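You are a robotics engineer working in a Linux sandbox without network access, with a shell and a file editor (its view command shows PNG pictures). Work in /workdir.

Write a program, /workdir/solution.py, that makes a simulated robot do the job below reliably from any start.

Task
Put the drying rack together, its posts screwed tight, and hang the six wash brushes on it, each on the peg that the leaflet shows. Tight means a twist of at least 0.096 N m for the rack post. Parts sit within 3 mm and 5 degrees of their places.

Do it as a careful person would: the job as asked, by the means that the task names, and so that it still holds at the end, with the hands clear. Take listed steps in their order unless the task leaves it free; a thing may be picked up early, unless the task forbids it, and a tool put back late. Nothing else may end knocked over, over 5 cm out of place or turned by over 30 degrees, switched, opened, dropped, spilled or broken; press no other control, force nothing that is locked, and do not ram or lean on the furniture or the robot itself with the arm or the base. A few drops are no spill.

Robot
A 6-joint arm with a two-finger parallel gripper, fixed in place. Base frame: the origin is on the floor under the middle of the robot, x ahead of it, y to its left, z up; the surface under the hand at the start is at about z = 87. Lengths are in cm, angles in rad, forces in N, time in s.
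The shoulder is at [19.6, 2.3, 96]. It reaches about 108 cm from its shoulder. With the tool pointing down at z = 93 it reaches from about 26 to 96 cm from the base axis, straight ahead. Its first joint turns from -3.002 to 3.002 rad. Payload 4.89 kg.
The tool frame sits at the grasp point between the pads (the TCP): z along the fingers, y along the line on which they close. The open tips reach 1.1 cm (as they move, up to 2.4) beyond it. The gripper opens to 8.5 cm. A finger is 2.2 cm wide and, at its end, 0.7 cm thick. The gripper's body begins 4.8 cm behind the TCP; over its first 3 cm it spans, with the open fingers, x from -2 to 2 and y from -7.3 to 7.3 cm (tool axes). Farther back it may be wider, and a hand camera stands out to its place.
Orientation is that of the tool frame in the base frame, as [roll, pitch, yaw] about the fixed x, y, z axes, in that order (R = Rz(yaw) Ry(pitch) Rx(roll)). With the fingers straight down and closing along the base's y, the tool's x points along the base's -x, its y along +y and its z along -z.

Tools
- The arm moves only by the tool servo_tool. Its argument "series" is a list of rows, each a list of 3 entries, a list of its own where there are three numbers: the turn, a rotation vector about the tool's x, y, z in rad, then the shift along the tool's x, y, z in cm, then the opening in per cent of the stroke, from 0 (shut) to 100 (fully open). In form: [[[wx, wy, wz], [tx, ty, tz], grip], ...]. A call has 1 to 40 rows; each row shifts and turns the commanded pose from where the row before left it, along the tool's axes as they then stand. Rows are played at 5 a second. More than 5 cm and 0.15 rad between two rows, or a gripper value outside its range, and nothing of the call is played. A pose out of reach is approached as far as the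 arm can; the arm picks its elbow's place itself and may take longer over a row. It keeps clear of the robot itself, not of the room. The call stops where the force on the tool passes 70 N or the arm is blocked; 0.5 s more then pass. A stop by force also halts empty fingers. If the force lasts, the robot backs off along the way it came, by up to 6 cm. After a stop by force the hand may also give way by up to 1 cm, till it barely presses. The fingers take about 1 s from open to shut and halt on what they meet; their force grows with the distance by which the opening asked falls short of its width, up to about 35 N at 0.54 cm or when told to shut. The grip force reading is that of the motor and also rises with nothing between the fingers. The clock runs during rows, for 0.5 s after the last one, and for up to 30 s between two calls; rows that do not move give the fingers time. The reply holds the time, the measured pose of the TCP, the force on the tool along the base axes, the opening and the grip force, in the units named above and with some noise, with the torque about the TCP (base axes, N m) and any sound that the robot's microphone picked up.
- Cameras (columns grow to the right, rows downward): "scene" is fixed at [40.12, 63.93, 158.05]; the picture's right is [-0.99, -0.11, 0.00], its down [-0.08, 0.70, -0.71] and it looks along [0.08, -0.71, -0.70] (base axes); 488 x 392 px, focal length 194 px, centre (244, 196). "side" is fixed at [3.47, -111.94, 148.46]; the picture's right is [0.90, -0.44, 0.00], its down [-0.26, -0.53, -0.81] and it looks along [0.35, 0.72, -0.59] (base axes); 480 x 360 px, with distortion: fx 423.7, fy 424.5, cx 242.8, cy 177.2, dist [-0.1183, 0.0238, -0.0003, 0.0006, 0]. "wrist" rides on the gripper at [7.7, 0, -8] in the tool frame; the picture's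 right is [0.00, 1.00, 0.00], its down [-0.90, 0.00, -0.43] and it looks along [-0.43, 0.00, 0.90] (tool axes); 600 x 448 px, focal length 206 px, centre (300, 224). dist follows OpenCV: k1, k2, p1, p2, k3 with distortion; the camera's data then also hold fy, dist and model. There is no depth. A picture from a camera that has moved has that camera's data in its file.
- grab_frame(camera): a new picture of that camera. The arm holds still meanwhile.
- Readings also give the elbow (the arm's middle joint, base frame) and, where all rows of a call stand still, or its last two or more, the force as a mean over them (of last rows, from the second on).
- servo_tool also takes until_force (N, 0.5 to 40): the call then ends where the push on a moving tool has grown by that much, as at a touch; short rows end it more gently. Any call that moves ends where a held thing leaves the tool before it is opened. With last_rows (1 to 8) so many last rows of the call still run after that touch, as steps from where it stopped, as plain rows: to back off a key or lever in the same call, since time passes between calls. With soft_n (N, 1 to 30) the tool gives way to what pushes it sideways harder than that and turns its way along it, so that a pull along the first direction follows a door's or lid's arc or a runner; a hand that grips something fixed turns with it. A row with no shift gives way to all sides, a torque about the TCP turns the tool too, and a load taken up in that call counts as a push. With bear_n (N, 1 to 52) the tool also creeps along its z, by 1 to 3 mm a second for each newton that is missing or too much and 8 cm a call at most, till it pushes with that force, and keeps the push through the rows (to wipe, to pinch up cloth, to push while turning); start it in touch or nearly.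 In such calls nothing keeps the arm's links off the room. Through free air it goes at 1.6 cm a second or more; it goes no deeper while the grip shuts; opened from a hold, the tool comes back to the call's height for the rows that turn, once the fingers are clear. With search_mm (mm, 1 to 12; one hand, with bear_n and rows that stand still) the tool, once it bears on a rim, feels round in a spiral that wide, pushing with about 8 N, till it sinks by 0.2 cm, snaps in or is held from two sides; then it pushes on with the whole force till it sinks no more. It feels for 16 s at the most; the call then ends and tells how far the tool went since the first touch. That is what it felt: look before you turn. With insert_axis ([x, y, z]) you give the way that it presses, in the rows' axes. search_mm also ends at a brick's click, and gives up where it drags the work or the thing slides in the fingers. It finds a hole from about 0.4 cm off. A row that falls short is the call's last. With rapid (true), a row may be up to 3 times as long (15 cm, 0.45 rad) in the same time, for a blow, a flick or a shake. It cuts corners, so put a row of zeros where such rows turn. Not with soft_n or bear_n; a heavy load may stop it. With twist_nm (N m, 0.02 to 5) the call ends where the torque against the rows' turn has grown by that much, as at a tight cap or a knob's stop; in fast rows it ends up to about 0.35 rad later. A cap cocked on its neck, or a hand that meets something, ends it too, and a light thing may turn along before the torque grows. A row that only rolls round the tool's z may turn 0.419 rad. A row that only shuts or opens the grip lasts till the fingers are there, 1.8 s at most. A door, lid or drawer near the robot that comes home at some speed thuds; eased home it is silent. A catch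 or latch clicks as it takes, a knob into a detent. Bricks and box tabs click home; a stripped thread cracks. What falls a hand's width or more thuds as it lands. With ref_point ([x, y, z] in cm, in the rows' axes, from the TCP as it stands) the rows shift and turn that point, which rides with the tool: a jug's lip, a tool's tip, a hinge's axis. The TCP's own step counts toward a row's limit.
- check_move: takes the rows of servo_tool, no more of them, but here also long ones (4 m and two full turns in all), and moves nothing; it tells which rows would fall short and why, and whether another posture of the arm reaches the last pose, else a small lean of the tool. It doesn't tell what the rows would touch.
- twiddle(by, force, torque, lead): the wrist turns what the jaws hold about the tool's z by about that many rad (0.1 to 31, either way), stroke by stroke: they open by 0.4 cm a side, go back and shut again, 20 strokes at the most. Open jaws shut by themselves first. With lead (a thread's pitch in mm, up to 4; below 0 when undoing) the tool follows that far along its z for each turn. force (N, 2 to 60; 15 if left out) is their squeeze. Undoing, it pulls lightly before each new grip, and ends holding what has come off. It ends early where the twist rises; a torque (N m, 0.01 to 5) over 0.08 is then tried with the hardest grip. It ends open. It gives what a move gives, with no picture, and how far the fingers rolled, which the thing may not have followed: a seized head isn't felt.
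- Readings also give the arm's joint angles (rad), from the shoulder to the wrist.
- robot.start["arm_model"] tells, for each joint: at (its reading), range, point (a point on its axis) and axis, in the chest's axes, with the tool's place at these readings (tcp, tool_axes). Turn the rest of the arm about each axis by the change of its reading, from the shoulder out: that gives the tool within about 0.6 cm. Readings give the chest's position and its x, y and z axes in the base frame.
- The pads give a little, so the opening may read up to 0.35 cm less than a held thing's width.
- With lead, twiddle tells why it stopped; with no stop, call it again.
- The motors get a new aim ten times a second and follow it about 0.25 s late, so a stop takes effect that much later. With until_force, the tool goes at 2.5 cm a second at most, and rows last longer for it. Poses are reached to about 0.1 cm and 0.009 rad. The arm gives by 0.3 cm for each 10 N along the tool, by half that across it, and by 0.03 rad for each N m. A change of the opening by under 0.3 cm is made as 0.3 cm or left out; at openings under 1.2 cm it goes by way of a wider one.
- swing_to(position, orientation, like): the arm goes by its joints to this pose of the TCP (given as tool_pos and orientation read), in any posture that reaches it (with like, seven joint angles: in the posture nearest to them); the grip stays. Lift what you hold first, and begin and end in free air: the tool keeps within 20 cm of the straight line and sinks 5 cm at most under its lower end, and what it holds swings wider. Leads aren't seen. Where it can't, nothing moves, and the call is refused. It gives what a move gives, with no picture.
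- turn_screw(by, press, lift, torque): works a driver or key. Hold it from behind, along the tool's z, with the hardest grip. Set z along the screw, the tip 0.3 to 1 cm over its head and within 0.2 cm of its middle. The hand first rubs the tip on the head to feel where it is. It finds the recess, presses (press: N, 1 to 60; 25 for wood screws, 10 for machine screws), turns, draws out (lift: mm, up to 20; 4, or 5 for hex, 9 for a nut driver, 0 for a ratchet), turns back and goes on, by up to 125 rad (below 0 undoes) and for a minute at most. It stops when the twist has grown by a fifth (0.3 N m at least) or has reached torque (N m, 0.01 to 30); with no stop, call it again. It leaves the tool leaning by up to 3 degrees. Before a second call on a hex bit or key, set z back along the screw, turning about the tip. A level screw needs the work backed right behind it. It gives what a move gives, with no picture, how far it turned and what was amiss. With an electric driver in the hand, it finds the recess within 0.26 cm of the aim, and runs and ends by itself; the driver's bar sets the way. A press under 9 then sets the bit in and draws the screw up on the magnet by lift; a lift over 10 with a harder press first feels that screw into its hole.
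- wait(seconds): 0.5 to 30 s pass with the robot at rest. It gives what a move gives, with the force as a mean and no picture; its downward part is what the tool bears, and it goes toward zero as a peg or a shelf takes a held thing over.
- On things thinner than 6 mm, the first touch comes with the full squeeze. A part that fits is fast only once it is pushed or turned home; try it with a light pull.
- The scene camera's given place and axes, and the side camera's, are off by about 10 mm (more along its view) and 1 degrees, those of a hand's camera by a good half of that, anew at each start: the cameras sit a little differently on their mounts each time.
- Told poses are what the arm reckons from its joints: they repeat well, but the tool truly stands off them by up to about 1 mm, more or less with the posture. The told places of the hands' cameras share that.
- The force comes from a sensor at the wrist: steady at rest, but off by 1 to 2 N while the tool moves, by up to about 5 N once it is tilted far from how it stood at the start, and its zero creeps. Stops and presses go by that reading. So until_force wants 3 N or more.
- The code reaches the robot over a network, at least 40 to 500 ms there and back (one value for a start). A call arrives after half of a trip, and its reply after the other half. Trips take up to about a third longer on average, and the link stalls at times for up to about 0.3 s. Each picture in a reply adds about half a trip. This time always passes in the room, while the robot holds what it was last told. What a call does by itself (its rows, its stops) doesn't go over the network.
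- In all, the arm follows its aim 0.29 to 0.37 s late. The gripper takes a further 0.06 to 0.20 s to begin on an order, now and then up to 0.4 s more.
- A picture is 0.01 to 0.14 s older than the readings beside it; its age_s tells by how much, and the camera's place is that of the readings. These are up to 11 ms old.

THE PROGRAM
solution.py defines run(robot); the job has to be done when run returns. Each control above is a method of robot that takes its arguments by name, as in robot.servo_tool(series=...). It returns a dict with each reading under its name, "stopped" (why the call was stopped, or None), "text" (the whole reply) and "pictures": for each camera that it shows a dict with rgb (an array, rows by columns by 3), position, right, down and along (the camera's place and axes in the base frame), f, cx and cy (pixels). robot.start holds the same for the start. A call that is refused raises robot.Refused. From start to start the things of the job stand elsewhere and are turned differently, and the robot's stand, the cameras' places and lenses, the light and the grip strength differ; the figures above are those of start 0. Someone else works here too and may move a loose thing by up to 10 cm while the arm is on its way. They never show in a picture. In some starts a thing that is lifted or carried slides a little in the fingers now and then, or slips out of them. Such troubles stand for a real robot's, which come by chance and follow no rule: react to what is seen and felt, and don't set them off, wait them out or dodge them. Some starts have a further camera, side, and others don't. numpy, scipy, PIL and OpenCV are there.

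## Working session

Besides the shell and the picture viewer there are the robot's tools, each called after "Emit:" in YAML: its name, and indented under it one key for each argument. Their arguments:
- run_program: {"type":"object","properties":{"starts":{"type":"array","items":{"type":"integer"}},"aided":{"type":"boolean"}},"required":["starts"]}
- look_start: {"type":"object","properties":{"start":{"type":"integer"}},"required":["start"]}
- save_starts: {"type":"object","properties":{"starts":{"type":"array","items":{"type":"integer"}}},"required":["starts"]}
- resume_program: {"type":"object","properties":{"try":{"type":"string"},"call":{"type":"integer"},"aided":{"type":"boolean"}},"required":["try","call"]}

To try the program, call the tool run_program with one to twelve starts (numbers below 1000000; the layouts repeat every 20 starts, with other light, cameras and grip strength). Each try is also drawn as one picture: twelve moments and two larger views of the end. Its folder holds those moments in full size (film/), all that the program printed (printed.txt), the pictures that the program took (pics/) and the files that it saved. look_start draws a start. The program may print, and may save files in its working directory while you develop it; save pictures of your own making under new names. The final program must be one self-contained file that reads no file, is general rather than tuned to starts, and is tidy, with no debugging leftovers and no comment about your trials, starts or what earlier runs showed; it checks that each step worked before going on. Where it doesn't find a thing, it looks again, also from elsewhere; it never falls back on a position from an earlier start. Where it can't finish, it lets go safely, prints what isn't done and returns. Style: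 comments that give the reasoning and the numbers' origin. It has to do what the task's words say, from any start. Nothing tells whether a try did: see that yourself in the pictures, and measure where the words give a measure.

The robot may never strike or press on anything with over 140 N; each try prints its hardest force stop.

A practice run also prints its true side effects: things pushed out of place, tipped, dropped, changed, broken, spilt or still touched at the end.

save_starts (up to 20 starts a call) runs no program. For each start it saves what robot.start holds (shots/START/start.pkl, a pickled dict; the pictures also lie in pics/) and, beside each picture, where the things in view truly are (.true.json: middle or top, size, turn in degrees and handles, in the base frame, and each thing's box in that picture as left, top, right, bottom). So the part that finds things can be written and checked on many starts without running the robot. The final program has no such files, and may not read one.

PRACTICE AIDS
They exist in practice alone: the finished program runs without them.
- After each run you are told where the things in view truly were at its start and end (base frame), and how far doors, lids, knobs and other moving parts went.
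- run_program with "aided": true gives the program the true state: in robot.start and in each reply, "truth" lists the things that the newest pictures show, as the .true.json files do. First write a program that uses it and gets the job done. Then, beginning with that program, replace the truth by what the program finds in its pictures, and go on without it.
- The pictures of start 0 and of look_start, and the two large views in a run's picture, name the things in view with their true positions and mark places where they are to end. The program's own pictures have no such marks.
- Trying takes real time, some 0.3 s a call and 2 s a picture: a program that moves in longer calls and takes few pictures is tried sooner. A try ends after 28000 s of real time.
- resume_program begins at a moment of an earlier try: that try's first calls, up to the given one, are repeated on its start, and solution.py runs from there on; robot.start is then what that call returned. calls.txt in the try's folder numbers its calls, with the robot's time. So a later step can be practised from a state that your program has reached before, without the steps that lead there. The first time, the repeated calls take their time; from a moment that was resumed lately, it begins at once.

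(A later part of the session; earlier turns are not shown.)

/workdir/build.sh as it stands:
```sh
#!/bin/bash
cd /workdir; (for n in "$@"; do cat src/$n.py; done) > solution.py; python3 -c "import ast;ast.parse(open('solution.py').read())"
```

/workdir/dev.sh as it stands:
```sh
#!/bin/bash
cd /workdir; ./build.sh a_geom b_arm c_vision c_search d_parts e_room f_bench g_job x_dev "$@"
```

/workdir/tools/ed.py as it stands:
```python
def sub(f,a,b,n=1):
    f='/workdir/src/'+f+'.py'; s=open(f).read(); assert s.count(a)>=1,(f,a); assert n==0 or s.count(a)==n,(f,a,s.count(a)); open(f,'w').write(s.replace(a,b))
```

Emit:
run_program:
  starts: [308,309,310,311,312,313]

```text
start 308: the program ran to its end; ended at 842 s after 270 calls; force stops 0; side effects: none; picture: runs/039_start308/film.png
truly, at the start (base frame, cm): drying rack base middle [49.8, -53.8, 88.6], turned -91.0 degrees; drip dish middle [37.9, -46.0, 87.8], turned -81.0 degrees; drip dish middle [37.2, -60.0, 87.8], turned -60.0 degrees; peg rail middle [26.8, -54.3, 87.8], turned -85.0 degrees; red wash brush middle [33.6, -28.1, 88.5], turned -87.0 degrees; yellow wash brush middle [33.1, -15.8, 88.5], turned -87.0 degrees; green wash brush middle [34.4, -36.2, 88.5], turned -87.0 degrees; blue wash brush middle [33.7, -19.8, 88.5], turned -87.0 degrees; white wash brush middle [34.6, -32.1, 88.5], turned -87.0 degrees; black wash brush middle [34.3, -23.9, 88.5], turned -87.0 degrees; rack post middle [46.8, -26.0, 97.6], turned -79.0 degrees; rack post middle [48.0, -32.3, 97.6], turned -79.0 degrees; lid middle [62.0, -24.0, 103.7], turned 180.0 degrees; post holder middle [47.4, -29.1, 88.1], turned -79.0 degrees; brush rest middle [34.6, -26.0, 87.6], turned -87.0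 degrees; drying rack leaflet middle [66.5, -56.5, 100.3], turned -91.0 degrees
truly, at the end (base frame, cm): drying rack base middle [49.8, -53.7, 88.6], turned -92.0 degrees; drip dish middle [48.3, -47.9, 89.1], turned -92.0 degrees; drip dish middle [48.0, -59.4, 89.1], turned -92.0 degrees; peg rail middle [50.7, -53.7, 106.6], turned -92.0 degrees; red wash brush middle [49.8, -44.2, 99.6], turned -91.0 degrees; yellow wash brush middle [49.8, -47.9, 99.8], turned -92.0 degrees; green wash brush middle [49.9, -51.8, 100.0], turned -91.0 degrees; blue wash brush middle [49.5, -55.6, 100.2], turned -92.0 degrees; white wash brush middle [49.6, -59.3, 100.4], turned -91.0 degrees; black wash brush middle [49.5, -63.3, 100.6], turned -90.0 degrees; rack post middle [52.5, -46.2, 98.4], turned 109.0 degrees; rack post middle [52.1, -61.4, 98.4], turned 108.0 degrees; drying rack leaflet middle [66.5, -56.5, 100.3], turned -91.0 degrees; lid middle [62.0, -24.0, 103.7], turned 180.0 degrees; post holder middle [47.4, -29.1, 88.1], turned -79.0 degrees; brush rest middle [34.6, -25.9, 87.6], turned -87.0 degrees
truly, parts that move: art cupboard drawer slides from 0 (shut) to 445 (open) mm: 0 at the start, 0 to 0 on the way, 0 at the end
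tep [ 0.013  0.124 -0.086 -0.008 -0.008 -0.012] mid [ 49.497 -59.255 100.455]
      fit white brush v[70] s0.62 l0.72 n270 step [ 0.097  0.04  -0.104 -0.013 -0.002 -0.011] mid [ 49.472 -59.339 100.538]
      fit black brush v[69] s0.66 l0.53 n193 step [-0.089 -0.017 -0.518  0.014  0.028  0.024] mid [ 49.724 -63.367 100.504]
      fit black brush v[70] s0.51 l0.34 n250 step [-0.05  -0.062 -0.166  0.037 -0.002  0.004] mid [ 49.541 -63.29  100.527]
The rack is built, and the brushes hang on it.
                                                                                                                                                                                                                                                                                                                                                                                                                                                                                                                                                                                                                                                                                                                                                                                                                                                                                                                                                                                                                                                                                                                                                                                                                                                                                                                                                                                                                                                                                                                                                                                                                                                                                                                                                                                                                                                                                                                                                                            
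#166 green brush: it slipped out of the fingers
#198 blue brush: it slipped out of the fingers
cpu 68

start 309: the program ran to its end; ended at 751 s after 247 calls; force stops 0; side effects: none; picture: runs/039_start309/film.png
truly, at the start (base frame, cm): drying rack base middle [35.3, -63.2, 88.6], turned -134.0 degrees; drip dish middle [34.9, -47.2, 87.8], turned -117.0 degrees; drip dish middle [24.7, -56.1, 87.8], turned -126.0 degrees; peg rail middle [21.4, -45.6, 87.8], turned -125.0 degrees; red wash brush middle [43.0, -30.0, 88.5], turned -134.0 degrees; yellow wash brush middle [51.6, -21.3, 88.5], turned -134.0 degrees; green wash brush middle [37.6, -36.2, 88.5], turned -134.0 degrees; blue wash brush middle [49.1, -24.5, 88.5], turned -134.0 degrees; white wash brush middle [40.7, -33.5, 88.5], turned -134.0 degrees; black wash brush middle [46.5, -27.7, 88.5], turned -134.0 degrees; rack post middle [51.1, -44.6, 97.6], turned -105.0 degrees; rack post middle [49.4, -50.8, 97.6], turned -105.0 degrees; brush rest middle [45.3, -29.4, 87.6], turned -134.0 degrees; lid middle [69.3, -46.7, 103.7], turned 135.0 degrees; post holder middle [50.3, -47.7, 88.1], turned -105.0 degrees; glass storage jar middle [69.3, -46.7, 95.2], turned 135.0 degrees
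truly, at the end (base frame, cm): drying rack base middle [35.3, -63.2, 88.6], turned -134.0 degrees; drip dish middle [38.2, -57.9, 89.1], turned -134.0 degrees; drip dish middle [30.1, -66.3, 89.1], turned -134.0 degrees; peg rail middle [36.0, -63.9, 106.6], turned -134.0 degrees; red wash brush middle [41.7, -56.2, 99.6], turned -134.0 degrees; yellow wash brush middle [39.2, -58.9, 99.8], turned -133.0 degrees; green wash brush middle [36.6, -61.7, 100.0], turned -133.0 degrees; blue wash brush middle [33.9, -64.5, 100.2], turned -134.0 degrees; white wash brush middle [31.2, -67.1, 100.4], turned -134.0 degrees; black wash brush middle [28.7, -69.9, 100.6], turned -134.0 degrees; rack post middle [42.4, -59.5, 98.4], turned 31.0 degrees; rack post middle [31.8, -70.4, 98.4], turned 29.0 degrees; drying rack leaflet middle [48.9, -73.9, 100.3], turned -134.0 degrees; post holder middle [50.3, -47.7, 88.1], turned -105.0 degrees; dropper middle [15.6, -69.3, 87.7], turned 155.0 degrees; lid middle [69.3, -46.7, 103.7], turned 135.0 degrees
truly, parts that move: art cupboard drawer slides from 0 (shut) to 445 (open) mm: 0 at the start, 0 to 0 on the way, 0 at the end
3]
      fit white brush v[60] s0.75 l0.97 n187 step [ 0.207 -0.056  0.15   0.015 -0.008 -0.007] mid [ 31.    -67.021 100.677]
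      fit white brush v[61] s0.70 l0.88 n261 step [ 0.013  0.036 -0.157  0.009  0.004  0.004] mid [ 31.196 -67.17  100.49 ]
      fit black brush v[60] s0.74 l0.57 n192 step [-0.111 -0.142 -0.575  0.001  0.013 -0.027] mid [ 28.834 -70.077 100.565]
      fit black brush v[61] s0.75 l0.51 n239 step [-0.085 -0.346 -0.605  0.034  0.009 -0.019] mid [ 28.691 -70.291 100.592]
The rack is built, and the brushes hang on it.
                                                                                                                                                                                                                                                                                                                                                                                                                                                                                                                                                                                                                                                                                                                                                                                                                                                                                                                                                                                                                                                                                                                                                                                                                                                                                                                                                                                                                                                                                                                                                                                                                                                                                                                                                                                                                                                                                                                                                                            
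#54 right dish: it slipped out of the fingers
cpu 66

start 310: the program ran to its end; ended at 876 s after 260 calls; force stops 0; side effects: none; picture: runs/039_start310/film.png
truly, at the start (base frame, cm): drying rack base middle [78.5, -29.7, 88.6], turned -92.0 degrees; drip dish middle [65.8, -17.3, 87.8], turned -89.0 degrees; drip dish middle [66.3, -36.5, 87.8], turned 86.0 degrees; peg rail middle [57.9, -29.9, 87.8], turned -85.0 degrees; red wash brush middle [63.0, 1.4, 88.5], turned -88.0 degrees; yellow wash brush middle [62.8, 13.7, 88.5], turned -88.0 degrees; green wash brush middle [63.7, -6.8, 88.5], turned -88.0 degrees; blue wash brush middle [63.4, 9.6, 88.5], turned -88.0 degrees; white wash brush middle [64.0, -2.7, 88.5], turned -88.0 degrees; black wash brush middle [63.9, 5.5, 88.5], turned -88.0 degrees; rack post middle [80.2, 5.5, 97.6], turned -122.0 degrees; rack post middle [76.9, 0.1, 97.6], turned -122.0 degrees
truly, at the end (base frame, cm): drying rack base middle [78.4, -29.7, 88.6], turned -92.0 degrees; drip dish middle [76.9, -23.8, 89.1], turned -93.0 degrees; drip dish middle [76.5, -35.4, 89.1], turned 88.0 degrees; peg rail middle [79.3, -29.8, 106.6], turned -92.0 degrees; red wash brush middle [78.5, -20.2, 99.6], turned -92.0 degrees; yellow wash brush middle [78.5, -24.0, 99.8], turned -92.0 degrees; green wash brush middle [78.3, -27.8, 100.1], turned -92.0 degrees; blue wash brush middle [78.1, -31.6, 100.2], turned -92.0 degrees; white wash brush middle [78.0, -35.3, 100.4], turned -93.0 degrees; black wash brush middle [77.7, -39.1, 100.6], turned -92.0 degrees; rack post middle [81.2, -22.2, 98.4], turned 56.0 degrees; rack post middle [80.6, -37.4, 98.4], turned 55.0 degrees; drying rack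 leaflet middle [96.0, -24.3, 100.3], turned -88.0 degrees; dropper middle [70.0, -48.0, 87.7], turned -160.0 degrees; lid middle [92.0, 6.0, 103.7], turned 180.0 degrees; post holder middle [78.5, 2.8, 88.1], turned -122.0 degrees
truly, parts that move: art cupboard drawer slides from 0 (shut) to 445 (open) mm: 0 at the start, 0 to 0 on the way, 0 at the end
0.064 -0.143 -0.062 -0.007 -0.004 -0.021] mid [ 78.006 -35.385 100.451]
      fit white brush v[67] s0.70 l0.61 n251 step [ 0.037 -0.207 -0.184  0.039  0.001 -0.025] mid [ 78.093 -35.433 100.425]
      fit black brush v[66] s0.81 l0.19 n187 step [-0.17  -0.107 -0.183 -0.008  0.011 -0.016] mid [ 77.86  -39.179 100.452]
      fit black brush v[67] s0.75 l0.26 n242 step [-0.153 -0.324 -0.197  0.026  0.006 -0.008] mid [ 77.89  -39.444 100.469]
The rack is built, and the brushes hang on it.
                                                                                                                                                                                                                                                                                                                                                                                                                                                                                                                                                                                                                                                                                                                                                                                                                                                                                                                                                                                                                                                                                                                                                                                                                                                                                                                                                                                                                                                                                                                                                                                                          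                                                                                                                                                                                                                                                                                                                                                                  
#52 right dish: the fingers shut to 3.6 cm on the dish
#67 right dish: it slipped out of the fingers
cpu 69

start 311: the program ran to its end; ended at 720 s after 252 calls; force stops 0; side effects: none; picture: runs/039_start311/film.png
truly, at the start (base frame, cm): drying rack base middle [78.8, -24.4, 88.6], turned 97.0 degrees; drip dish middle [67.7, -20.5, 87.8], turned -87.0 degrees; drip dish middle [67.6, -36.3, 87.8], turned -90.0 degrees; peg rail middle [57.9, -25.9, 87.8], turned -100.0 degrees; red wash brush middle [60.5, 0.9, 88.5], turned -84.0 degrees; yellow wash brush middle [59.5, 13.2, 88.5], turned -84.0 degrees; green wash brush middle [61.7, -7.2, 88.5], turned -84.0 degrees; blue wash brush middle [60.3, 9.1, 88.5], turned -84.0 degrees; white wash brush middle [61.7, -3.1, 88.5], turned -84.0 degrees; black wash brush middle [61.1, 5.1, 88.5], turned -84.0 degrees; rack post middle [76.3, 3.3, 97.6], turned -94.0 degrees; rack post middle [75.9, -3.1, 97.6], turned -94.0 degrees
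truly, at the end (base frame, cm): drying rack base middle [78.4, -24.5, 88.6], turned -83.0 degrees; drip dish middle [76.0, -18.9, 89.1], turned -83.0 degrees; drip dish middle [77.4, -30.4, 89.1], turned -83.0 degrees; peg rail middle [79.3, -24.4, 106.6], turned -83.0 degrees; red wash brush middle [76.9, -15.1, 99.6], turned -83.0 degrees; yellow wash brush middle [77.4, -18.9, 99.8], turned -83.0 degrees; green wash brush middle [77.9, -22.7, 100.0], turned -84.0 degrees; blue wash brush middle [78.3, -26.4, 100.2], turned -83.0 degrees; white wash brush middle [78.8, -30.2, 100.4], turned -83.0 degrees; black wash brush middle [79.2, -34.0, 100.6], turned -83.0 degrees; rack post middle [79.9, -16.6, 98.4], turned 94.0 degrees; rack post middle [81.8, -31.7, 98.4], turned 94.0 degrees; drying rack leaflet middle [97.3, -26.5, 100.3], turned -90.0 degrees; post holder middle [76.1, 0.1, 88.1], turned -93.0 degrees; lid middle [92.0, 6.0, 103.7], turned -180.0 degrees; dropper middle [70.0, -48.0, 87.7], turned -160.0 degrees
truly, parts that move: art cupboard drawer slides from 0 (shut) to 445 (open) mm: 0 at the start, 0 to 0 on the way, 0 at the end
02  0.028 -0.007] mid [ 78.529 -26.631 100.177]
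      fit white brush v[65] s0.65 l0.96 n185 step [ 0.123 -0.004  0.039  0.004 -0.003  0.   ] mid [ 78.614 -30.335 100.675]
      fit white brush v[66] s0.64 l0.85 n266 step [ 0.053  0.079 -0.181  0.     0.004  0.004] mid [ 78.785 -30.253 100.608]
      fit black brush v[65] s0.72 l0.68 n189 step [-0.168 -0.007 -0.288  0.005  0.015  0.002] mid [ 79.36  -34.038 100.572]
      fit black brush v[66] s0.65 l0.49 n240 step [-0.102 -0.27  -0.353  0.014  0.017  0.006] mid [ 79.443 -34.316 100.641]
The rack is built, and the brushes hang on it.
                                                                                                                                                                                                                                                                                                                                                                                                                                                                                                                                                                                                                                                                                                                                                                                                                                                                                                                                                                                                                                                                                                                                                                                                                                                                                                                                                                                                                                                                                                                                                                                                                                                                                                                                                                                                                                                                                                                                 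                                           

cpu 73

start 312: the program ran to its end; ended at 722 s after 240 calls; force stops 0; side effects: none; picture: runs/039_start312/film.png
truly, at the start (base frame, cm): drying rack base middle [38.0, -68.4, 88.6], turned -137.0 degrees; drip dish middle [36.2, -53.5, 87.8], turned 28.0 degrees; drip dish middle [24.1, -65.8, 87.8], turned -129.0 degrees; peg rail middle [24.3, -48.7, 87.8], turned 56.0 degrees; red wash brush middle [46.8, -35.9, 88.5], turned -127.0 degrees; yellow wash brush middle [54.4, -26.2, 88.5], turned -127.0 degrees; green wash brush middle [42.2, -42.7, 88.5], turned -127.0 degrees; blue wash brush middle [52.2, -29.7, 88.5], turned -127.0 degrees; white wash brush middle [45.0, -39.7, 88.5], turned -127.0 degrees; black wash brush middle [50.1, -33.3, 88.5], turned -127.0 degrees; rack post middle [56.7, -46.0, 97.6], turned -109.0 degrees; rack post middle [54.6, -52.0, 97.6], turned -109.0 degrees; dropper middle [15.6, -76.4, 87.7], turned 155.0 degrees
truly, at the end (base frame, cm): drying rack base middle [38.1, -68.3, 88.6], turned -137.0 degrees; drip dish middle [41.2, -63.1, 89.1], turned 43.0 degrees; drip dish middle [32.7, -71.1, 89.1], turned -137.0 degrees; peg rail middle [38.8, -69.0, 106.6], turned -137.0 degrees; red wash brush middle [44.9, -61.6, 99.6], turned -135.0 degrees; yellow wash brush middle [42.4, -64.4, 99.8], turned -136.0 degrees; green wash brush middle [39.4, -66.9, 100.0], turned -137.0 degrees; blue wash brush middle [36.8, -69.5, 100.2], turned -136.0 degrees; white wash brush middle [33.9, -72.2, 100.4], turned -137.0 degrees; black wash brush middle [31.0, -74.6, 100.6], turned -137.0 degrees; rack post middle [45.4, -64.9, 98.4], turned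 25.0 degrees; rack post middle [34.3, -75.4, 98.4], turned 24.0 degrees; drying rack leaflet middle [50.0, -80.4, 100.3], turned -135.0 degrees; post holder middle [55.7, -49.0, 88.1], turned -109.0 degrees; lid middle [69.3, -53.7, 103.7], turned 135.0 degrees; dropper middle [15.6, -76.4, 87.7], turned 155.0 degrees
truly, parts that move: art cupboard drawer slides from 0 (shut) to 445 (open) mm: 0 at the start, 0 to 0 on the way, 0 at the end
05 -0.017 -0.005] mid [ 36.745 -69.588 100.199]
      fit white brush v[57] s0.69 l0.93 n184 step [ 0.116 -0.14  -0.01  -0.005 -0.033  0.002] mid [ 33.722 -72.043 100.616]
      fit white brush v[58] s0.67 l0.72 n266 step [ 0.011  0.034 -0.166  0.013 -0.03   0.014] mid [ 33.892 -72.072 100.512]
      fit black brush v[57] s0.68 l0.64 n192 step [-0.286 -0.    -0.371  0.009  0.018 -0.005] mid [ 31.171 -74.774 100.451]
      fit black brush v[58] s0.61 l0.42 n238 step [-0.132 -0.27  -0.379  0.024  0.016 -0.004] mid [ 30.976 -74.971 100.606]
The rack is built, and the brushes hang on it.
                                                                                                                                                                                                                                                                                                                                                                                                                                                                                                                                                                                                                                                                                                                                                                                                                                                                                                                                                                                                                                                                                                                                                                                                                                                                                                                                                                                                             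                                                                                                                                                                                                                                                                                                                                                                                                                                                                                                                                                               

cpu 61

start 313: the program ran to its end; ended at 723 s after 222 calls; force stops 0; side effects: none; picture: runs/039_start313/film.png
truly, at the start (base frame, cm): drying rack base middle [47.8, -51.3, 88.6], turned -91.0 degrees; drip dish middle [37.1, -49.8, 87.8], turned -111.0 degrees; drip dish middle [37.9, -64.9, 87.8], turned -86.0 degrees; peg rail middle [26.9, -55.7, 87.8], turned 81.0 degrees; red wash brush middle [33.8, -27.1, 88.5], turned -91.0 degrees; yellow wash brush middle [34.3, -14.8, 88.5], turned -91.0 degrees; green wash brush middle [34.0, -35.3, 88.5], turned -91.0 degrees; blue wash brush middle [34.6, -19.0, 88.5], turned -91.0 degrees; white wash brush middle [34.5, -31.3, 88.5], turned -91.0 degrees; black wash brush middle [34.9, -23.1, 88.5], turned -91.0 degrees; rack post middle [48.8, -25.0, 97.6], turned -86.0 degrees; rack post middle [49.3, -31.4, 97.6], turned -86.0 degrees; brush rest middle [35.0, -25.1, 87.6], turned -91.0 degrees; dropper middle [40.0, -78.0, 87.7], turned -160.0 degrees; post holder middle [49.0, -28.2, 88.1], turned -86.0 degrees
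truly, at the end (base frame, cm): drying rack base middle [47.8, -51.3, 88.6], turned -91.0 degrees; drip dish middle [46.2, -45.4, 89.1], turned -91.0 degrees; drip dish middle [46.0, -57.0, 89.1], turned -91.0 degrees; peg rail middle [48.7, -51.3, 106.6], turned -92.0 degrees; red wash brush middle [48.0, -41.8, 99.6], turned -92.0 degrees; yellow wash brush middle [47.7, -45.5, 99.8], turned -90.0 degrees; green wash brush middle [47.8, -49.4, 100.0], turned -92.0 degrees; blue wash brush middle [47.7, -53.1, 100.2], turned -91.0 degrees; white wash brush middle [47.5, -57.0, 100.4], turned -91.0 degrees; black wash brush middle [47.4, -60.8, 100.6], turned -92.0 degrees; rack post middle [50.5, -43.7, 98.4], turned 95.0 degrees; rack post middle [50.1, -58.9, 98.4], turned 100.0 degrees; drying rack leaflet middle [65.2, -57.0, 100.3], turned -90.0 degrees; lid middle [62.0, -24.0, 103.7], turned -180.0 degrees; post holder middle [49.0, -28.2, 88.1], turned -86.0 degrees; brush rest middle [35.0, -25.1, 87.6], turned -91.0 degrees
truly, parts that move: art cupboard drawer slides from 0 (shut) to 445 (open) mm: 0 at the start, 0 to 0 on the way, 0 at the end
08  0.006  0.012] mid [ 47.736 -53.087 100.148]
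      fit white brush v[55] s0.78 l0.88 n173 step [-0.101  0.109 -0.201 -0.017  0.007  0.024] mid [ 47.658 -56.999 100.332]
      fit white brush v[56] s0.71 l0.66 n266 step [-0.019  0.142 -0.068  0.025  0.     0.03 ] mid [ 47.563 -57.002 100.409]
      fit black brush v[55] s0.79 l0.51 n193 step [-0.194  0.042 -0.17  -0.005  0.013  0.006] mid [ 47.491 -60.772 100.468]
      fit black brush v[56] s0.74 l0.31 n238 step [-0.091 -0.162 -0.307  0.02   0.027  0.004] mid [ 47.541 -60.969 100.576]
The rack is built, and the brushes hang on it.
                                                                                                                                                                                                                                                                                                                                                                                                                                                                                                                                                                                                                                                                                                                                                                                                                                                                                                                                                                                                                                                                                                                                                                                                                                                                                                                                                                                                                                                                                                                                                                                                                                                                                                                                                                                                                                                                                                                                 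                                           

cpu 62
```

```bash
cd /workdir/tools && python3 - <<'E'
from ed import sub
sub('d_parts','which swings them back a little: hence the 0.05 cm.','which swings them back a little: hence the 0.12 cm.')
sub('d_parts','PEG_LENGTH / 2 - 0.05','PEG_LENGTH / 2 - 0.12')
E
cd .. && ./dev.sh
```

```text
(no output)
```

Emit:
run_program:
  starts: [314,315,316,317,318,319]

```text
start 314: the program ran to its end; ended at 727 s after 251 calls; force stops 0; side effects: none; picture: runs/040_start314/film.png
truly, at the start (base frame, cm): drying rack base middle [47.6, -65.2, 88.6], turned -85.0 degrees; drip dish middle [35.9, -55.6, 87.8], turned -91.0 degrees; drip dish middle [37.2, -68.4, 87.8], turned -90.0 degrees; peg rail middle [28.0, -63.4, 87.8], turned -91.0 degrees; red wash brush middle [31.5, -35.2, 88.5], turned -100.0 degrees; yellow wash brush middle [33.9, -23.2, 88.5], turned -100.0 degrees; green wash brush middle [30.4, -43.4, 88.5], turned -100.0 degrees; blue wash brush middle [33.5, -27.3, 88.5], turned -100.0 degrees; white wash brush middle [31.5, -39.4, 88.5], turned -100.0 degrees; black wash brush middle [33.2, -31.4, 88.5], turned -100.0 degrees; rack post middle [45.0, -37.0, 97.6], turned -90.0 degrees; rack post middle [45.1, -43.4, 97.6], turned -90.0 degrees; lid middle [62.0, -29.0, 103.7], turned -180.0 degrees; post holder middle [45.0, -40.2, 88.1], turned -90.0 degrees; glass storage jar middle [62.0, -29.0, 95.2], turned -180.0 degrees; brush rest middle [33.0, -33.4, 87.6], turned -100.0 degrees
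truly, at the end (base frame, cm): drying rack base middle [46.2, -63.6, 88.6], turned -84.0 degrees; drip dish middle [43.9, -58.0, 89.1], turned -84.0 degrees; drip dish middle [45.1, -69.5, 89.1], turned -84.0 degrees; peg rail middle [47.1, -63.5, 106.6], turned -84.0 degrees; red wash brush middle [44.9, -54.1, 99.6], turned -84.0 degrees; yellow wash brush middle [45.5, -57.9, 99.8], turned -85.0 degrees; green wash brush middle [45.7, -61.7, 100.0], turned -85.0 degrees; blue wash brush middle [46.2, -65.5, 100.2], turned -84.0 degrees; white wash brush middle [46.6, -69.3, 100.4], turned -84.0 degrees; black wash brush middle [46.9, -73.1, 100.6], turned -84.0 degrees; rack post middle [47.9, -55.7, 98.4], turned 96.0 degrees; rack post middle [49.4, -70.9, 98.4], turned 96.0 degrees; drying rack leaflet middle [67.1, -61.6, 100.3], turned -90.0 degrees; dropper middle [40.0, -83.0, 87.7], turned -160.0 degrees; post holder middle [45.0, -40.2, 88.1], turned -90.0 degrees; brush rest middle [33.0, -33.4, 87.6], turned -100.0 degrees
truly, parts that move: art cupboard drawer slides from 0 (shut) to 445 (open) mm: 0 at the start, 0 to 0 on the way, 0 at the end
58]
      fit white brush v[62] s0.73 l0.97 n188 step [ 0.218  0.002  0.174 -0.    -0.007 -0.002] mid [ 46.42  -69.288 100.61 ]
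      fit white brush v[63] s0.71 l0.91 n264 step [-0.016  0.001 -0.173  0.005  0.007  0.005] mid [ 46.7   -69.305 100.387]
      fit black brush v[62] s0.78 l0.57 n192 step [-0.11   0.003 -0.331  0.003  0.015  0.014] mid [ 47.159 -73.083 100.499]
      fit black brush v[63] s0.76 l0.49 n234 step [-0.122 -0.417 -0.517  0.024  0.024 -0.001] mid [ 47.326 -73.407 100.494]
The rack is built, and the brushes hang on it.
                                                                                                                                                                                                                                                                                                                                                                                                                                                                                                                                                                                                                                                                                                                                                                                                                                                                                                                                                                                                                                                                                                                                                                                                                                                                                                                                                                                                                                                                                                                                                                                                                                                                                                                                                                                                                                                                                                                                                                            
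#49 right dish: the dish is not where it was
cpu 92

start 315: the program ran to its end; ended at 739 s after 249 calls; force stops 0; side effects: none; picture: runs/040_start315/film.png
truly, at the start (base frame, cm): drying rack base middle [43.4, -63.8, 88.6], turned -77.0 degrees; drip dish middle [29.1, -56.2, 87.8], turned -92.0 degrees; drip dish middle [31.8, -69.3, 87.8], turned -86.0 degrees; peg rail middle [21.6, -60.4, 87.8], turned -92.0 degrees; red wash brush middle [24.7, -32.9, 88.5], turned -90.0 degrees; yellow wash brush middle [24.9, -20.6, 88.5], turned -90.0 degrees; green wash brush middle [25.1, -41.1, 88.5], turned -90.0 degrees; blue wash brush middle [25.3, -24.7, 88.5], turned -90.0 degrees; white wash brush middle [25.5, -37.0, 88.5], turned -90.0 degrees; black wash brush middle [25.7, -28.8, 88.5], turned -90.0 degrees; rack post middle [42.6, -36.9, 97.6], turned -61.0 degrees; rack post middle [45.7, -42.6, 97.6], turned -61.0 degrees; lid middle [57.0, -29.0, 103.7], turned 180.0 degrees; glass storage jar middle [57.0, -29.0, 95.2], turned 180.0 degrees; brush rest middle [25.9, -30.8, 87.6], turned -90.0 degrees; post holder middle [44.1, -39.7, 88.1], turned -61.0 degrees
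truly, at the end (base frame, cm): drying rack base middle [43.4, -63.7, 88.6], turned -76.0 degrees; drip dish middle [40.4, -58.5, 89.1], turned -77.0 degrees; drip dish middle [43.2, -69.7, 89.1], turned -76.0 degrees; peg rail middle [44.3, -63.4, 106.6], turned -76.0 degrees; red wash brush middle [40.8, -54.5, 99.6], turned -76.0 degrees; yellow wash brush middle [41.7, -58.2, 99.8], turned -76.0 degrees; green wash brush middle [42.8, -61.8, 100.0], turned -76.0 degrees; blue wash brush middle [43.5, -65.6, 100.2], turned -76.0 degrees; white wash brush middle [44.4, -69.2, 100.4], turned -75.0 degrees; black wash brush middle [45.3, -72.9, 100.6], turned -76.0 degrees; rack post middle [44.0, -55.7, 98.4], turned 142.0 degrees; rack post middle [47.7, -70.4, 98.4], turned 134.0 degrees; drying rack leaflet middle [62.2, -61.5, 100.3], turned -90.0 degrees; dropper middle [35.0, -83.0, 87.7], turned -160.0 degrees; post holder middle [44.1, -39.7, 88.1], turned -61.0 degrees; lid middle [57.0, -29.0, 103.7], turned 180.0 degrees
truly, parts that move: art cupboard drawer slides from 0 (shut) to 445 (open) mm: 0 at the start, 0 to 0 on the way, 0 at the end

      fit white brush v[61] s0.75 l1.00 n185 step [ 0.096 -0.032  0.198  0.006 -0.002 -0.005] mid [ 44.139 -69.355 100.624]
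      fit white brush v[62] s0.69 l0.97 n255 step [ 0.046 -0.074 -0.173  0.015  0.018 -0.011] mid [ 44.387 -69.301 100.581]
      fit black brush v[61] s0.79 l0.60 n185 step [-0.221 -0.049 -0.387  0.003  0.028 -0.006] mid [ 45.476 -72.927 100.469]
      fit black brush v[62] s0.76 l0.44 n239 step [-0.084 -0.35  -0.42   0.014  0.029 -0.012] mid [ 45.559 -73.181 100.608]
The rack is built, and the brushes hang on it.
                                                                                                                                                                                                                                                                                                                                                                                                                                                                                                                                                                                                                                                                                                                                                                                                                                                                                                                                                                                                                                                                                                                                                                                                                                                                                                                                                                                                                                                                                                                                                                                                                                                                                                                                                                                                                                                                                                                                                                            
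#167 green brush: it slipped out of the fingers
cpu 77

start 316: the program ran to its end; ended at 830 s after 293 calls; force stops 0; side effects: none; picture: runs/040_start316/film.png
truly, at the start (base frame, cm): drying rack base middle [58.7, -69.8, 88.6], turned 98.0 degrees; drip dish middle [47.3, -56.9, 87.8], turned -102.0 degrees; drip dish middle [47.6, -73.2, 87.8], turned -80.0 degrees; peg rail middle [37.6, -69.2, 87.8], turned -81.0 degrees; red wash brush middle [41.1, -38.8, 88.5], turned -94.0 degrees; yellow wash brush middle [42.1, -26.6, 88.5], turned -94.0 degrees; green wash brush middle [40.9, -47.0, 88.5], turned -94.0 degrees; blue wash brush middle [42.2, -30.7, 88.5], turned -94.0 degrees; white wash brush middle [41.6, -43.0, 88.5], turned -94.0 degrees; black wash brush middle [42.4, -34.8, 88.5], turned -94.0 degrees; rack post middle [56.1, -41.7, 97.6], turned -95.0 degrees; rack post middle [55.6, -48.1, 97.6], turned -95.0 degrees
truly, at the end (base frame, cm): drying rack base middle [47.6, -63.4, 88.6], turned -84.0 degrees; drip dish middle [45.2, -57.9, 89.1], turned -84.0 degrees; drip dish middle [46.6, -69.3, 89.1], turned -84.0 degrees; peg rail middle [48.5, -63.3, 106.6], turned -84.0 degrees; red wash brush middle [46.0, -54.0, 99.6], turned -84.0 degrees; yellow wash brush middle [46.5, -57.8, 99.8], turned -84.0 degrees; green wash brush middle [46.9, -61.5, 100.1], turned -84.0 degrees; blue wash brush middle [47.4, -65.3, 100.2], turned -84.0 degrees; white wash brush middle [47.9, -69.0, 100.4], turned -84.0 degrees; black wash brush middle [48.2, -72.9, 100.6], turned -83.0 degrees; rack post middle [49.2, -55.6, 98.4], turned 95.0 degrees; rack post middle [50.9, -70.7, 98.4], turned 92.0 degrees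; post holder middle [55.9, -44.9, 88.1], turned -95.0 degrees; brush rest middle [42.4, -36.8, 87.6], turned -94.0 degrees; dropper middle [50.0, -88.0, 87.7], turned -160.0 degrees; drying rack leaflet middle [77.0, -66.9, 100.3], turned -90.0 degrees
truly, parts that move: art cupboard drawer slides from 0 (shut) to 445 (open) mm: 0 at the start, 0 to 0 on the way, 0 at the end

      fit white brush v[73] s0.72 l0.94 n165 step [ 0.123 -0.058  0.049 -0.005 -0.001 -0.011] mid [ 47.713 -69.152 100.626]
      fit white brush v[74] s0.63 l0.94 n268 step [ 0.119  0.023 -0.148  0.007  0.009 -0.013] mid [ 47.84  -69.041 100.624]
      fit black brush v[73] s0.73 l0.60 n184 step [-0.221 -0.026 -0.455  0.005  0.026 -0.001] mid [ 48.515 -72.9   100.469]
      fit black brush v[74] s0.60 l0.43 n244 step [-0.061 -0.217 -0.359  0.016  0.014 -0.002] mid [ 48.509 -73.092 100.628]
The rack is built, and the brushes hang on it.
                                                                                                                                                                                                                                                                                                                                                                                                                                                                                                                                                                                                                                                                                                                                                                                                                                                                                                                                                                                                                                                                                                                                                                                                                                                                                                                                                                                                                                                                                                                               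                                                                                                                                                                                                                                                                                                                                                                                                                                             
#223 blue brush: it slipped out of the fingers
cpu 109

start 317: the program ran to its end; ended at 1122 s after 417 calls; force stops 0; side effects: none; picture: runs/040_start317/film.png
truly, at the start (base frame, cm): drying rack base middle [27.0, -67.8, 88.6], turned -144.0 degrees; drip dish middle [27.0, -51.7, 87.8], turned -129.0 degrees; drip dish middle [14.3, -63.9, 87.8], turned -136.0 degrees; peg rail middle [15.1, -50.1, 87.8], turned -140.0 degrees; red wash brush middle [38.8, -36.7, 88.5], turned -133.0 degrees; yellow wash brush middle [47.3, -27.8, 88.5], turned -133.0 degrees; green wash brush middle [33.5, -43.0, 88.5], turned -133.0 degrees; blue wash brush middle [44.8, -31.0, 88.5], turned -133.0 degrees; white wash brush middle [36.6, -40.2, 88.5], turned -133.0 degrees; black wash brush middle [42.3, -34.3, 88.5], turned -133.0 degrees; rack post middle [47.9, -46.6, 97.6], turned -122.0 degrees; rack post middle [44.5, -52.0, 97.6], turned -122.0 degrees; brush rest middle [41.1, -36.0, 87.6], turned -133.0 degrees; post holder middle [46.2, -49.3, 88.1], turned -122.0 degrees; lid middle [62.2, -53.7, 103.7], turned 135.0 degrees; drying rack leaflet middle [43.7, -78.4, 100.3], turned -134.0 degrees
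truly, at the end (base frame, cm): drying rack base middle [26.5, -68.1, 88.6], turned -143.0 degrees; drip dish middle [30.1, -63.3, 89.1], turned -143.0 degrees; drip dish middle [20.9, -70.2, 89.1], turned -143.0 degrees; peg rail middle [27.1, -68.8, 106.6], turned -143.0 degrees; red wash brush middle [33.8, -62.1, 99.6], turned -144.0 degrees; yellow wash brush middle [31.1, -64.6, 99.8], turned -142.0 degrees; green wash brush middle [27.9, -66.6, 100.0], turned -144.0 degrees; blue wash brush middle [24.7, -68.9, 100.2], turned -143.0 degrees; white wash brush middle [19.2, -57.3, 87.3], turned -144.0 degrees; black wash brush middle [18.6, -73.5, 100.6], turned -144.0 degrees; rack post middle [34.1, -65.6, 98.4], turned 3.0 degrees; rack post middle [21.9, -74.7, 98.4], turned 5.0 degrees; drying rack leaflet middle [43.7, -78.4, 100.3], turned -134.0 degrees; dropper middle [8.5, -76.4, 87.7], turned 155.0 degrees; post holder middle [46.2, -49.3, 88.1], turned -122.0 degrees; lid middle [62.2, -53.7, 103.7], turned 135.0 degrees
truly, parts that move: art cupboard drawer slides from 0 (shut) to 445 (open) mm: 0 at the start, 0 to 0 on the way, 0 at the end; top art drawer unit drawer slides from 0 (shut) to 445 (open) mm: 0 at the start, 0 to 0 on the way, 0 at the end
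                                                                                                                                                                                                                                                                                                                                                                                                                                                                                                                                                                                                                                                                                                                                                                                                                                                                                                                                                                                                                                                                                                                                                                                                                                                                                                                                                                                                                                                                                                                                                                                                                                                   
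#212 white brush: no clear way leads to [ 18. -67. 104.]
#213 white brush: no clear way leads to [ 18. -67. 104.]
#214 white brush: no clear way leads to [ 18. -67. 104.]
#233 white brush: no clear way leads to [ 18. -67. 104.]
#234 white brush: no clear way leads to [ 18. -67. 104.]
#235 white brush: no clear way leads to [ 18. -67. 104.]
#236 white brush: no clear way leads to [ 18. -67. 104.]
#255 white brush: no clear way leads to [ 18. -67. 104.]
#256 white brush: no clear way leads to [ 18. -67. 104.]
#257 white brush: no clear way leads to [ 18. -67. 104.]
#314 left post: the fingers can't get at the post as it lay
#334 left post: the post is nowhere to be seen
#343 left post: the fingers can't get at the post as it lay
#362 left post: the fingers can't get at the post as it lay
#381 left post: the fingers can't get at the post as it lay
#413 left post: the post is nowhere to be seen
cpu 193

start 318: the program ran to its end; ended at 671 s after 224 calls; force stops 0; side effects: none; picture: runs/040_start318/film.png
truly, at the start (base frame, cm): drying rack base middle [48.4, -58.5, 88.6], turned -87.0 degrees; drip dish middle [39.2, -50.5, 87.8], turned -91.0 degrees; drip dish middle [37.4, -63.7, 87.8], turned -90.0 degrees; peg rail middle [27.1, -54.9, 87.8], turned -76.0 degrees; red wash brush middle [35.4, -30.1, 88.5], turned -92.0 degrees; yellow wash brush middle [36.0, -17.8, 88.5], turned -92.0 degrees; green wash brush middle [35.5, -38.3, 88.5], turned -92.0 degrees; blue wash brush middle [36.2, -21.9, 88.5], turned -92.0 degrees; white wash brush middle [36.0, -34.2, 88.5], turned -92.0 degrees; black wash brush middle [36.5, -26.0, 88.5], turned -92.0 degrees; rack post middle [50.6, -28.2, 97.6], turned -106.0 degrees; rack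 post middle [48.9, -34.3, 97.6], turned -106.0 degrees; brush rest middle [36.6, -28.1, 87.6], turned -92.0 degrees; post holder middle [49.7, -31.3, 88.1], turned -106.0 degrees; dropper middle [40.0, -78.0, 87.7], turned -160.0 degrees; drying rack leaflet middle [65.8, -57.1, 100.3], turned -90.0 degrees
truly, at the end (base frame, cm): drying rack base middle [48.5, -58.5, 88.6], turned -87.0 degrees; drip dish middle [46.5, -52.7, 89.1], turned -87.0 degrees; drip dish middle [47.1, -64.4, 89.1], turned -87.0 degrees; peg rail middle [49.4, -58.5, 106.6], turned -87.0 degrees; red wash brush middle [47.7, -49.0, 99.6], turned -87.0 degrees; yellow wash brush middle [47.8, -52.8, 99.8], turned -87.0 degrees; green wash brush middle [48.0, -56.7, 100.0], turned -87.0 degrees; blue wash brush middle [48.3, -60.5, 100.2], turned -87.0 degrees; white wash brush middle [48.5, -64.3, 100.4], turned -88.0 degrees; black wash brush middle [48.7, -67.9, 100.6], turned -87.0 degrees; rack post middle [50.6, -50.8, 98.4], turned 85.0 degrees; rack post middle [51.4, -65.9, 98.4], turned 83.0 degrees; drying rack leaflet middle [65.8, -57.1, 100.3], turned -90.0 degrees; dropper middle [40.0, -78.0, 87.7], turned -160.0 degrees; post holder middle [49.7, -31.3, 88.1], turned -106.0 degrees; brush rest middle [36.6, -28.1, 87.6], turned -92.0 degrees
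truly, parts that move: art cupboard drawer slides from 0 (shut) to 445 (open) mm: 0 at the start, 0 to 0 on the way, 0 at the end
3  -0.002  0.01 ] mid [ 48.391 -60.587 100.164]
      fit white brush v[56] s0.77 l0.98 n165 step [ 0.193 -0.141  0.011  0.001 -0.002  0.015] mid [ 48.298 -64.394 100.642]
      fit white brush v[57] s0.70 l0.88 n265 step [ 0.08  -0.049 -0.152  0.013  0.004  0.017] mid [ 48.422 -64.309 100.532]
      fit black brush v[56] s0.81 l0.74 n190 step [-0.152 -0.149 -0.398 -0.013  0.016 -0.01 ] mid [ 48.841 -68.013 100.477]
      fit black brush v[57] s0.74 l0.57 n239 step [-0.059 -0.419 -0.405  0.021  0.019 -0.013] mid [ 48.84  -68.269 100.569]
The rack is built, and the brushes hang on it.
                                                                                                                                                                                                                                                                                                                                                                                                                                                                                                                                                                                                                                                                                                                                                                                                                                                                                                                                                                                                                                                                                                                                                                                                                                                                                                                                                                                                                                                                                                                                                                                                                                                                                                                                              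                                                                                                                                                                                                                              

cpu 77

start 319: the program ran to its end; ended at 714 s after 255 calls; force stops 0; side effects: none; picture: runs/040_start319/film.png
truly, at the start (base frame, cm): drying rack base middle [50.1, -58.6, 88.6], turned 91.0 degrees; drip dish middle [37.7, -54.5, 87.8], turned -62.0 degrees; drip dish middle [36.0, -68.5, 87.8], turned -63.0 degrees; peg rail middle [26.5, -64.5, 87.8], turned -92.0 degrees; red wash brush middle [33.2, -36.7, 88.5], turned -84.0 degrees; yellow wash brush middle [32.1, -24.5, 88.5], turned -84.0 degrees; green wash brush middle [34.6, -44.8, 88.5], turned -84.0 degrees; blue wash brush middle [32.9, -28.5, 88.5], turned -84.0 degrees; white wash brush middle [34.5, -40.7, 88.5], turned -84.0 degrees; black wash brush middle [33.8, -32.6, 88.5], turned -84.0 degrees; rack post middle [48.3, -29.7, 97.6], turned -99.0 degrees; rack post middle [47.4, -36.1, 97.6], turned -99.0 degrees; brush rest middle [34.2, -34.6, 87.6], turned -84.0 degrees; lid middle [62.0, -29.0, 103.7], turned -180.0 degrees; post holder middle [47.8, -32.9, 88.1], turned -99.0 degrees; glass storage jar middle [62.0, -29.0, 95.2], turned -180.0 degrees
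truly, at the end (base frame, cm): drying rack base middle [49.6, -58.5, 88.6], turned -90.0 degrees; drip dish middle [47.9, -52.6, 89.1], turned -90.0 degrees; drip dish middle [48.0, -64.3, 89.1], turned -89.0 degrees; peg rail middle [50.5, -58.5, 106.6], turned -90.0 degrees; red wash brush middle [49.1, -49.0, 99.6], turned -89.0 degrees; yellow wash brush middle [49.1, -52.8, 99.8], turned -90.0 degrees; green wash brush middle [49.3, -56.6, 100.0], turned -90.0 degrees; blue wash brush middle [49.3, -60.4, 100.2], turned -90.0 degrees; white wash brush middle [49.3, -64.1, 100.4], turned -89.0 degrees; black wash brush middle [49.2, -68.0, 100.6], turned -90.0 degrees; rack post middle [52.0, -50.9, 98.4], turned 92.0 degrees; rack post middle [52.2, -66.1, 98.4], turned 89.0 degrees; drying rack leaflet middle [67.3, -61.5, 100.3], turned -90.0 degrees; lid middle [62.0, -29.0, 103.7], turned -180.0 degrees; brush rest middle [34.2, -34.6, 87.6], turned -84.0 degrees; post holder middle [47.8, -32.9, 88.1], turned -99.0 degrees
truly, parts that move: art cupboard drawer slides from 0 (shut) to 445 (open) mm: 0 at the start, 0 to 0 on the way, 0 at the end
04  0.021 -0.005] mid [ 49.605 -60.631 100.004]
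      fit white brush v[63] s0.64 l0.98 n158 step [ 0.012 -0.035 -0.033 -0.008 -0.003 -0.012] mid [ 49.275 -64.158 100.482]
      fit white brush v[64] s0.71 l0.91 n262 step [ 0.07  -0.045 -0.082  0.028  0.005 -0.012] mid [ 49.274 -64.167 100.539]
      fit black brush v[63] s0.79 l0.93 n190 step [-0.149 -0.082 -0.24  -0.007  0.015 -0.008] mid [ 49.442 -68.022 100.474]
      fit black brush v[64] s0.74 l0.44 n237 step [-0.111 -0.366 -0.296  0.018  0.022 -0.012] mid [ 49.465 -68.285 100.515]
The rack is built, and the brushes hang on it.
                                                                                                                                                                                                                                                                                                                                                                                                                                                                                                                                                                                                                                                                                                                                                                                                                                                                                                                                                                                                                                                                                                                                                                                                                                                                                                                                                                                                                                                                                                                                                                                                                                                                                                                                                                                                                                                                                                                                 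                                           

cpu 88
```

```bash
cd /workdir && grep -v "^      " runs/040_start317/printed.txt | awk '/== white brush/,/== black/' | cut -c1-130 | head -50; grep -n "slipped\|left post\|== insp" runs/040_start317/printed.txt | head -20 | cut -c1-120
```

```text
== white brush #205 cpu 69
    #206 servo t634 35  [39.32, -42.61, 95.71] F [0.0, -0.7, 0.0] w 2.76  
    #207 view 48
    #208 servo t636 3  [39.22, -42.65, 94.74] F [0.9, -0.1, 0.9] w 2.76  
    #209 servo t638 10 {'until_force': 6.0} [39.23, -42.68, 90.73] F [0.0, -0.5, 1.1] w 2.76  
    #210 servo t640 2  [39.23, -42.68, 90.74] F [-0.1, -0.1, 1.3] w 1.37  
    #211 servo t641 4  [39.25, -42.7, 92.76] F [0.1, 0.3, -0.2] w 1.37  
    #212 servo t644 11  [18.62, -62.35, 92.12] F [0.3, -0.7, -0.5] w 1.37  
white brush: no clear way leads to [ 18. -67. 104.]
    #213 servo t647 2  [18.7, -62.41, 92.23] F [0.2, -0.2, 0.1] w 1.37  
white brush: no clear way leads to [ 18. -67. 104.]
    #214 servo t650 2  [18.7, -62.42, 92.21] F [0.1, -0.3, -0.3] w 1.37  
white brush: no clear way leads to [ 18. -67. 104.]
    #215 servo t654 3  [21.53, -60.12, 92.56] F [-0.1, -1.4, -0.6] w 1.37  
    #216 servo t658 17 {'until_force': 4.0} [21.52, -60.11, 89.55] F [1.3, -0.7, 0.6] w 1.37 stopped in row 13: the force on the t
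    #217 servo t659 2  [21.52, -60.11, 89.56] F [1.1, -0.7, 0.3] w 2.71  
    #218 servo t661 6  [21.52, -60.06, 94.53] F [0.2, -0.8, -0.5] w 2.71  
    #219 servo t663 7  [18.92, -56.36, 111.6] F [0.5, -0.6, -0.3] w 2.71  
    #220 view 49
    #221 servo t667 15  [20.33, -56.7, 111.58] F [0.4, -0.2, -0.6] w 2.71  
    #222 view 50
    #223 servo t671 15  [20.09, -57.21, 100.95] F [0.4, 0.0, 0.4] w 2.71  
    #224 view 51
    #225 servo t675 15  [19.36, -57.9, 100.91] F [0.8, -0.4, -0.2] w 2.71  
    #226 view 52
    #227 servo t679 12  [21.46, -60.15, 94.53] F [0.4, 0.1, 0.1] w 2.71  
    #228 view 53
    #229 servo t680 3  [21.52, -60.22, 93.59] F [-0.2, -0.3, 0.1] w 2.71  
    #230 servo t683 9 {'until_force': 6.0} [21.49, -60.2, 89.61] F [0.2, -0.4, -0.6] w 2.71  
    #231 servo t684 2  [21.49, -60.2, 89.61] F [0.2, -0.1, -0.4] w 1.37  
    #232 servo t686 4  [21.48, -60.18, 91.58] F [-0.6, -0.5, -0.5] w 1.37  
    #233 servo t687 3  [18.79, -62.51, 92.24] F [0.4, -0.4, -1.2] w 1.37  
white brush: no clear way leads to [ 18. -67. 104.]
    #234 servo t690 2  [18.72, -62.45, 92.23] F [0.0, -0.7, -0.8] w 1.37  
white brush: no clear way leads to [ 18. -67. 104.]
    #235 servo t693 2  [18.8, -62.53, 92.25] F [-0.1, -0.9, -0.4] w 1.37  
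white brush: no clear way leads to [ 18. -67. 104.]
    #236 servo t696 2  [18.71, -62.41, 92.25] F [-0.1, -0.6, -0.2] w 1.37  
white brush: no clear way leads to [ 18. -67. 104.]
    #237 servo t699 3  [21.49, -60.19, 92.67] F [-0.3, -1.0, 0.0] w 1.37  
    #238 servo t702 16 {'until_force': 4.0} [21.54, -60.23, 89.58] F [0.5, -0.6, 0.2] w 1.37 stopped in row 13: the force on the t
    #239 servo t704 2  [21.54, -60.23, 89.58] F [0.5, -0.7, -0.6] w 2.71  
    #240 servo t706 6  [21.52, -60.19, 94.56] F [-0.2, -0.6, -0.7] w 2.71  
    #241 servo t708 7  [18.89, -56.38, 111.62] F [0.0, -0.9, -0.2] w 2.71  
    #242 view 54
    #243 servo t712 15  [20.33, -56.76, 111.61] F [0.2, -0.9, -0.4] w 2.71  
    #244 view 55
    #245 servo t716 15  [20.04, -57.27, 100.89] F [0.9, -0.2, 0.8] w 2.71  
    #246 view 56
    #247 servo t720 15  [19.33, -57.95, 100.9] F [0.3, -0.5, -0.4] w 2.71  
196:== left post #92 cpu 54
563:== inspect #279 cpu 95
596:== left post #283 cpu 98
665:left post: the fingers can't get at the post as it lay
710:left post: the post is nowhere to be seen
712:== inspect #334 cpu 131
743:== left post #338 cpu 134
762:left post: the fingers can't get at the post as it lay
810:left post: the fingers can't get at the post as it lay
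858:left post: the fingers can't get at the post as it lay
928:left post: the post is nowhere to be seen
930:== inspect #413 cpu 191
968:#314 left post: the fingers can't get at the post as it lay
969:#334 left post: the post is nowhere to be seen
970:#343 left post: the fingers can't get at the post as it lay
971:#362 left post: the fingers can't get at the post as it lay
972:#381 left post: the fingers can't get at the post as it lay
973:#413 left post: the post is nowhere to be seen
```

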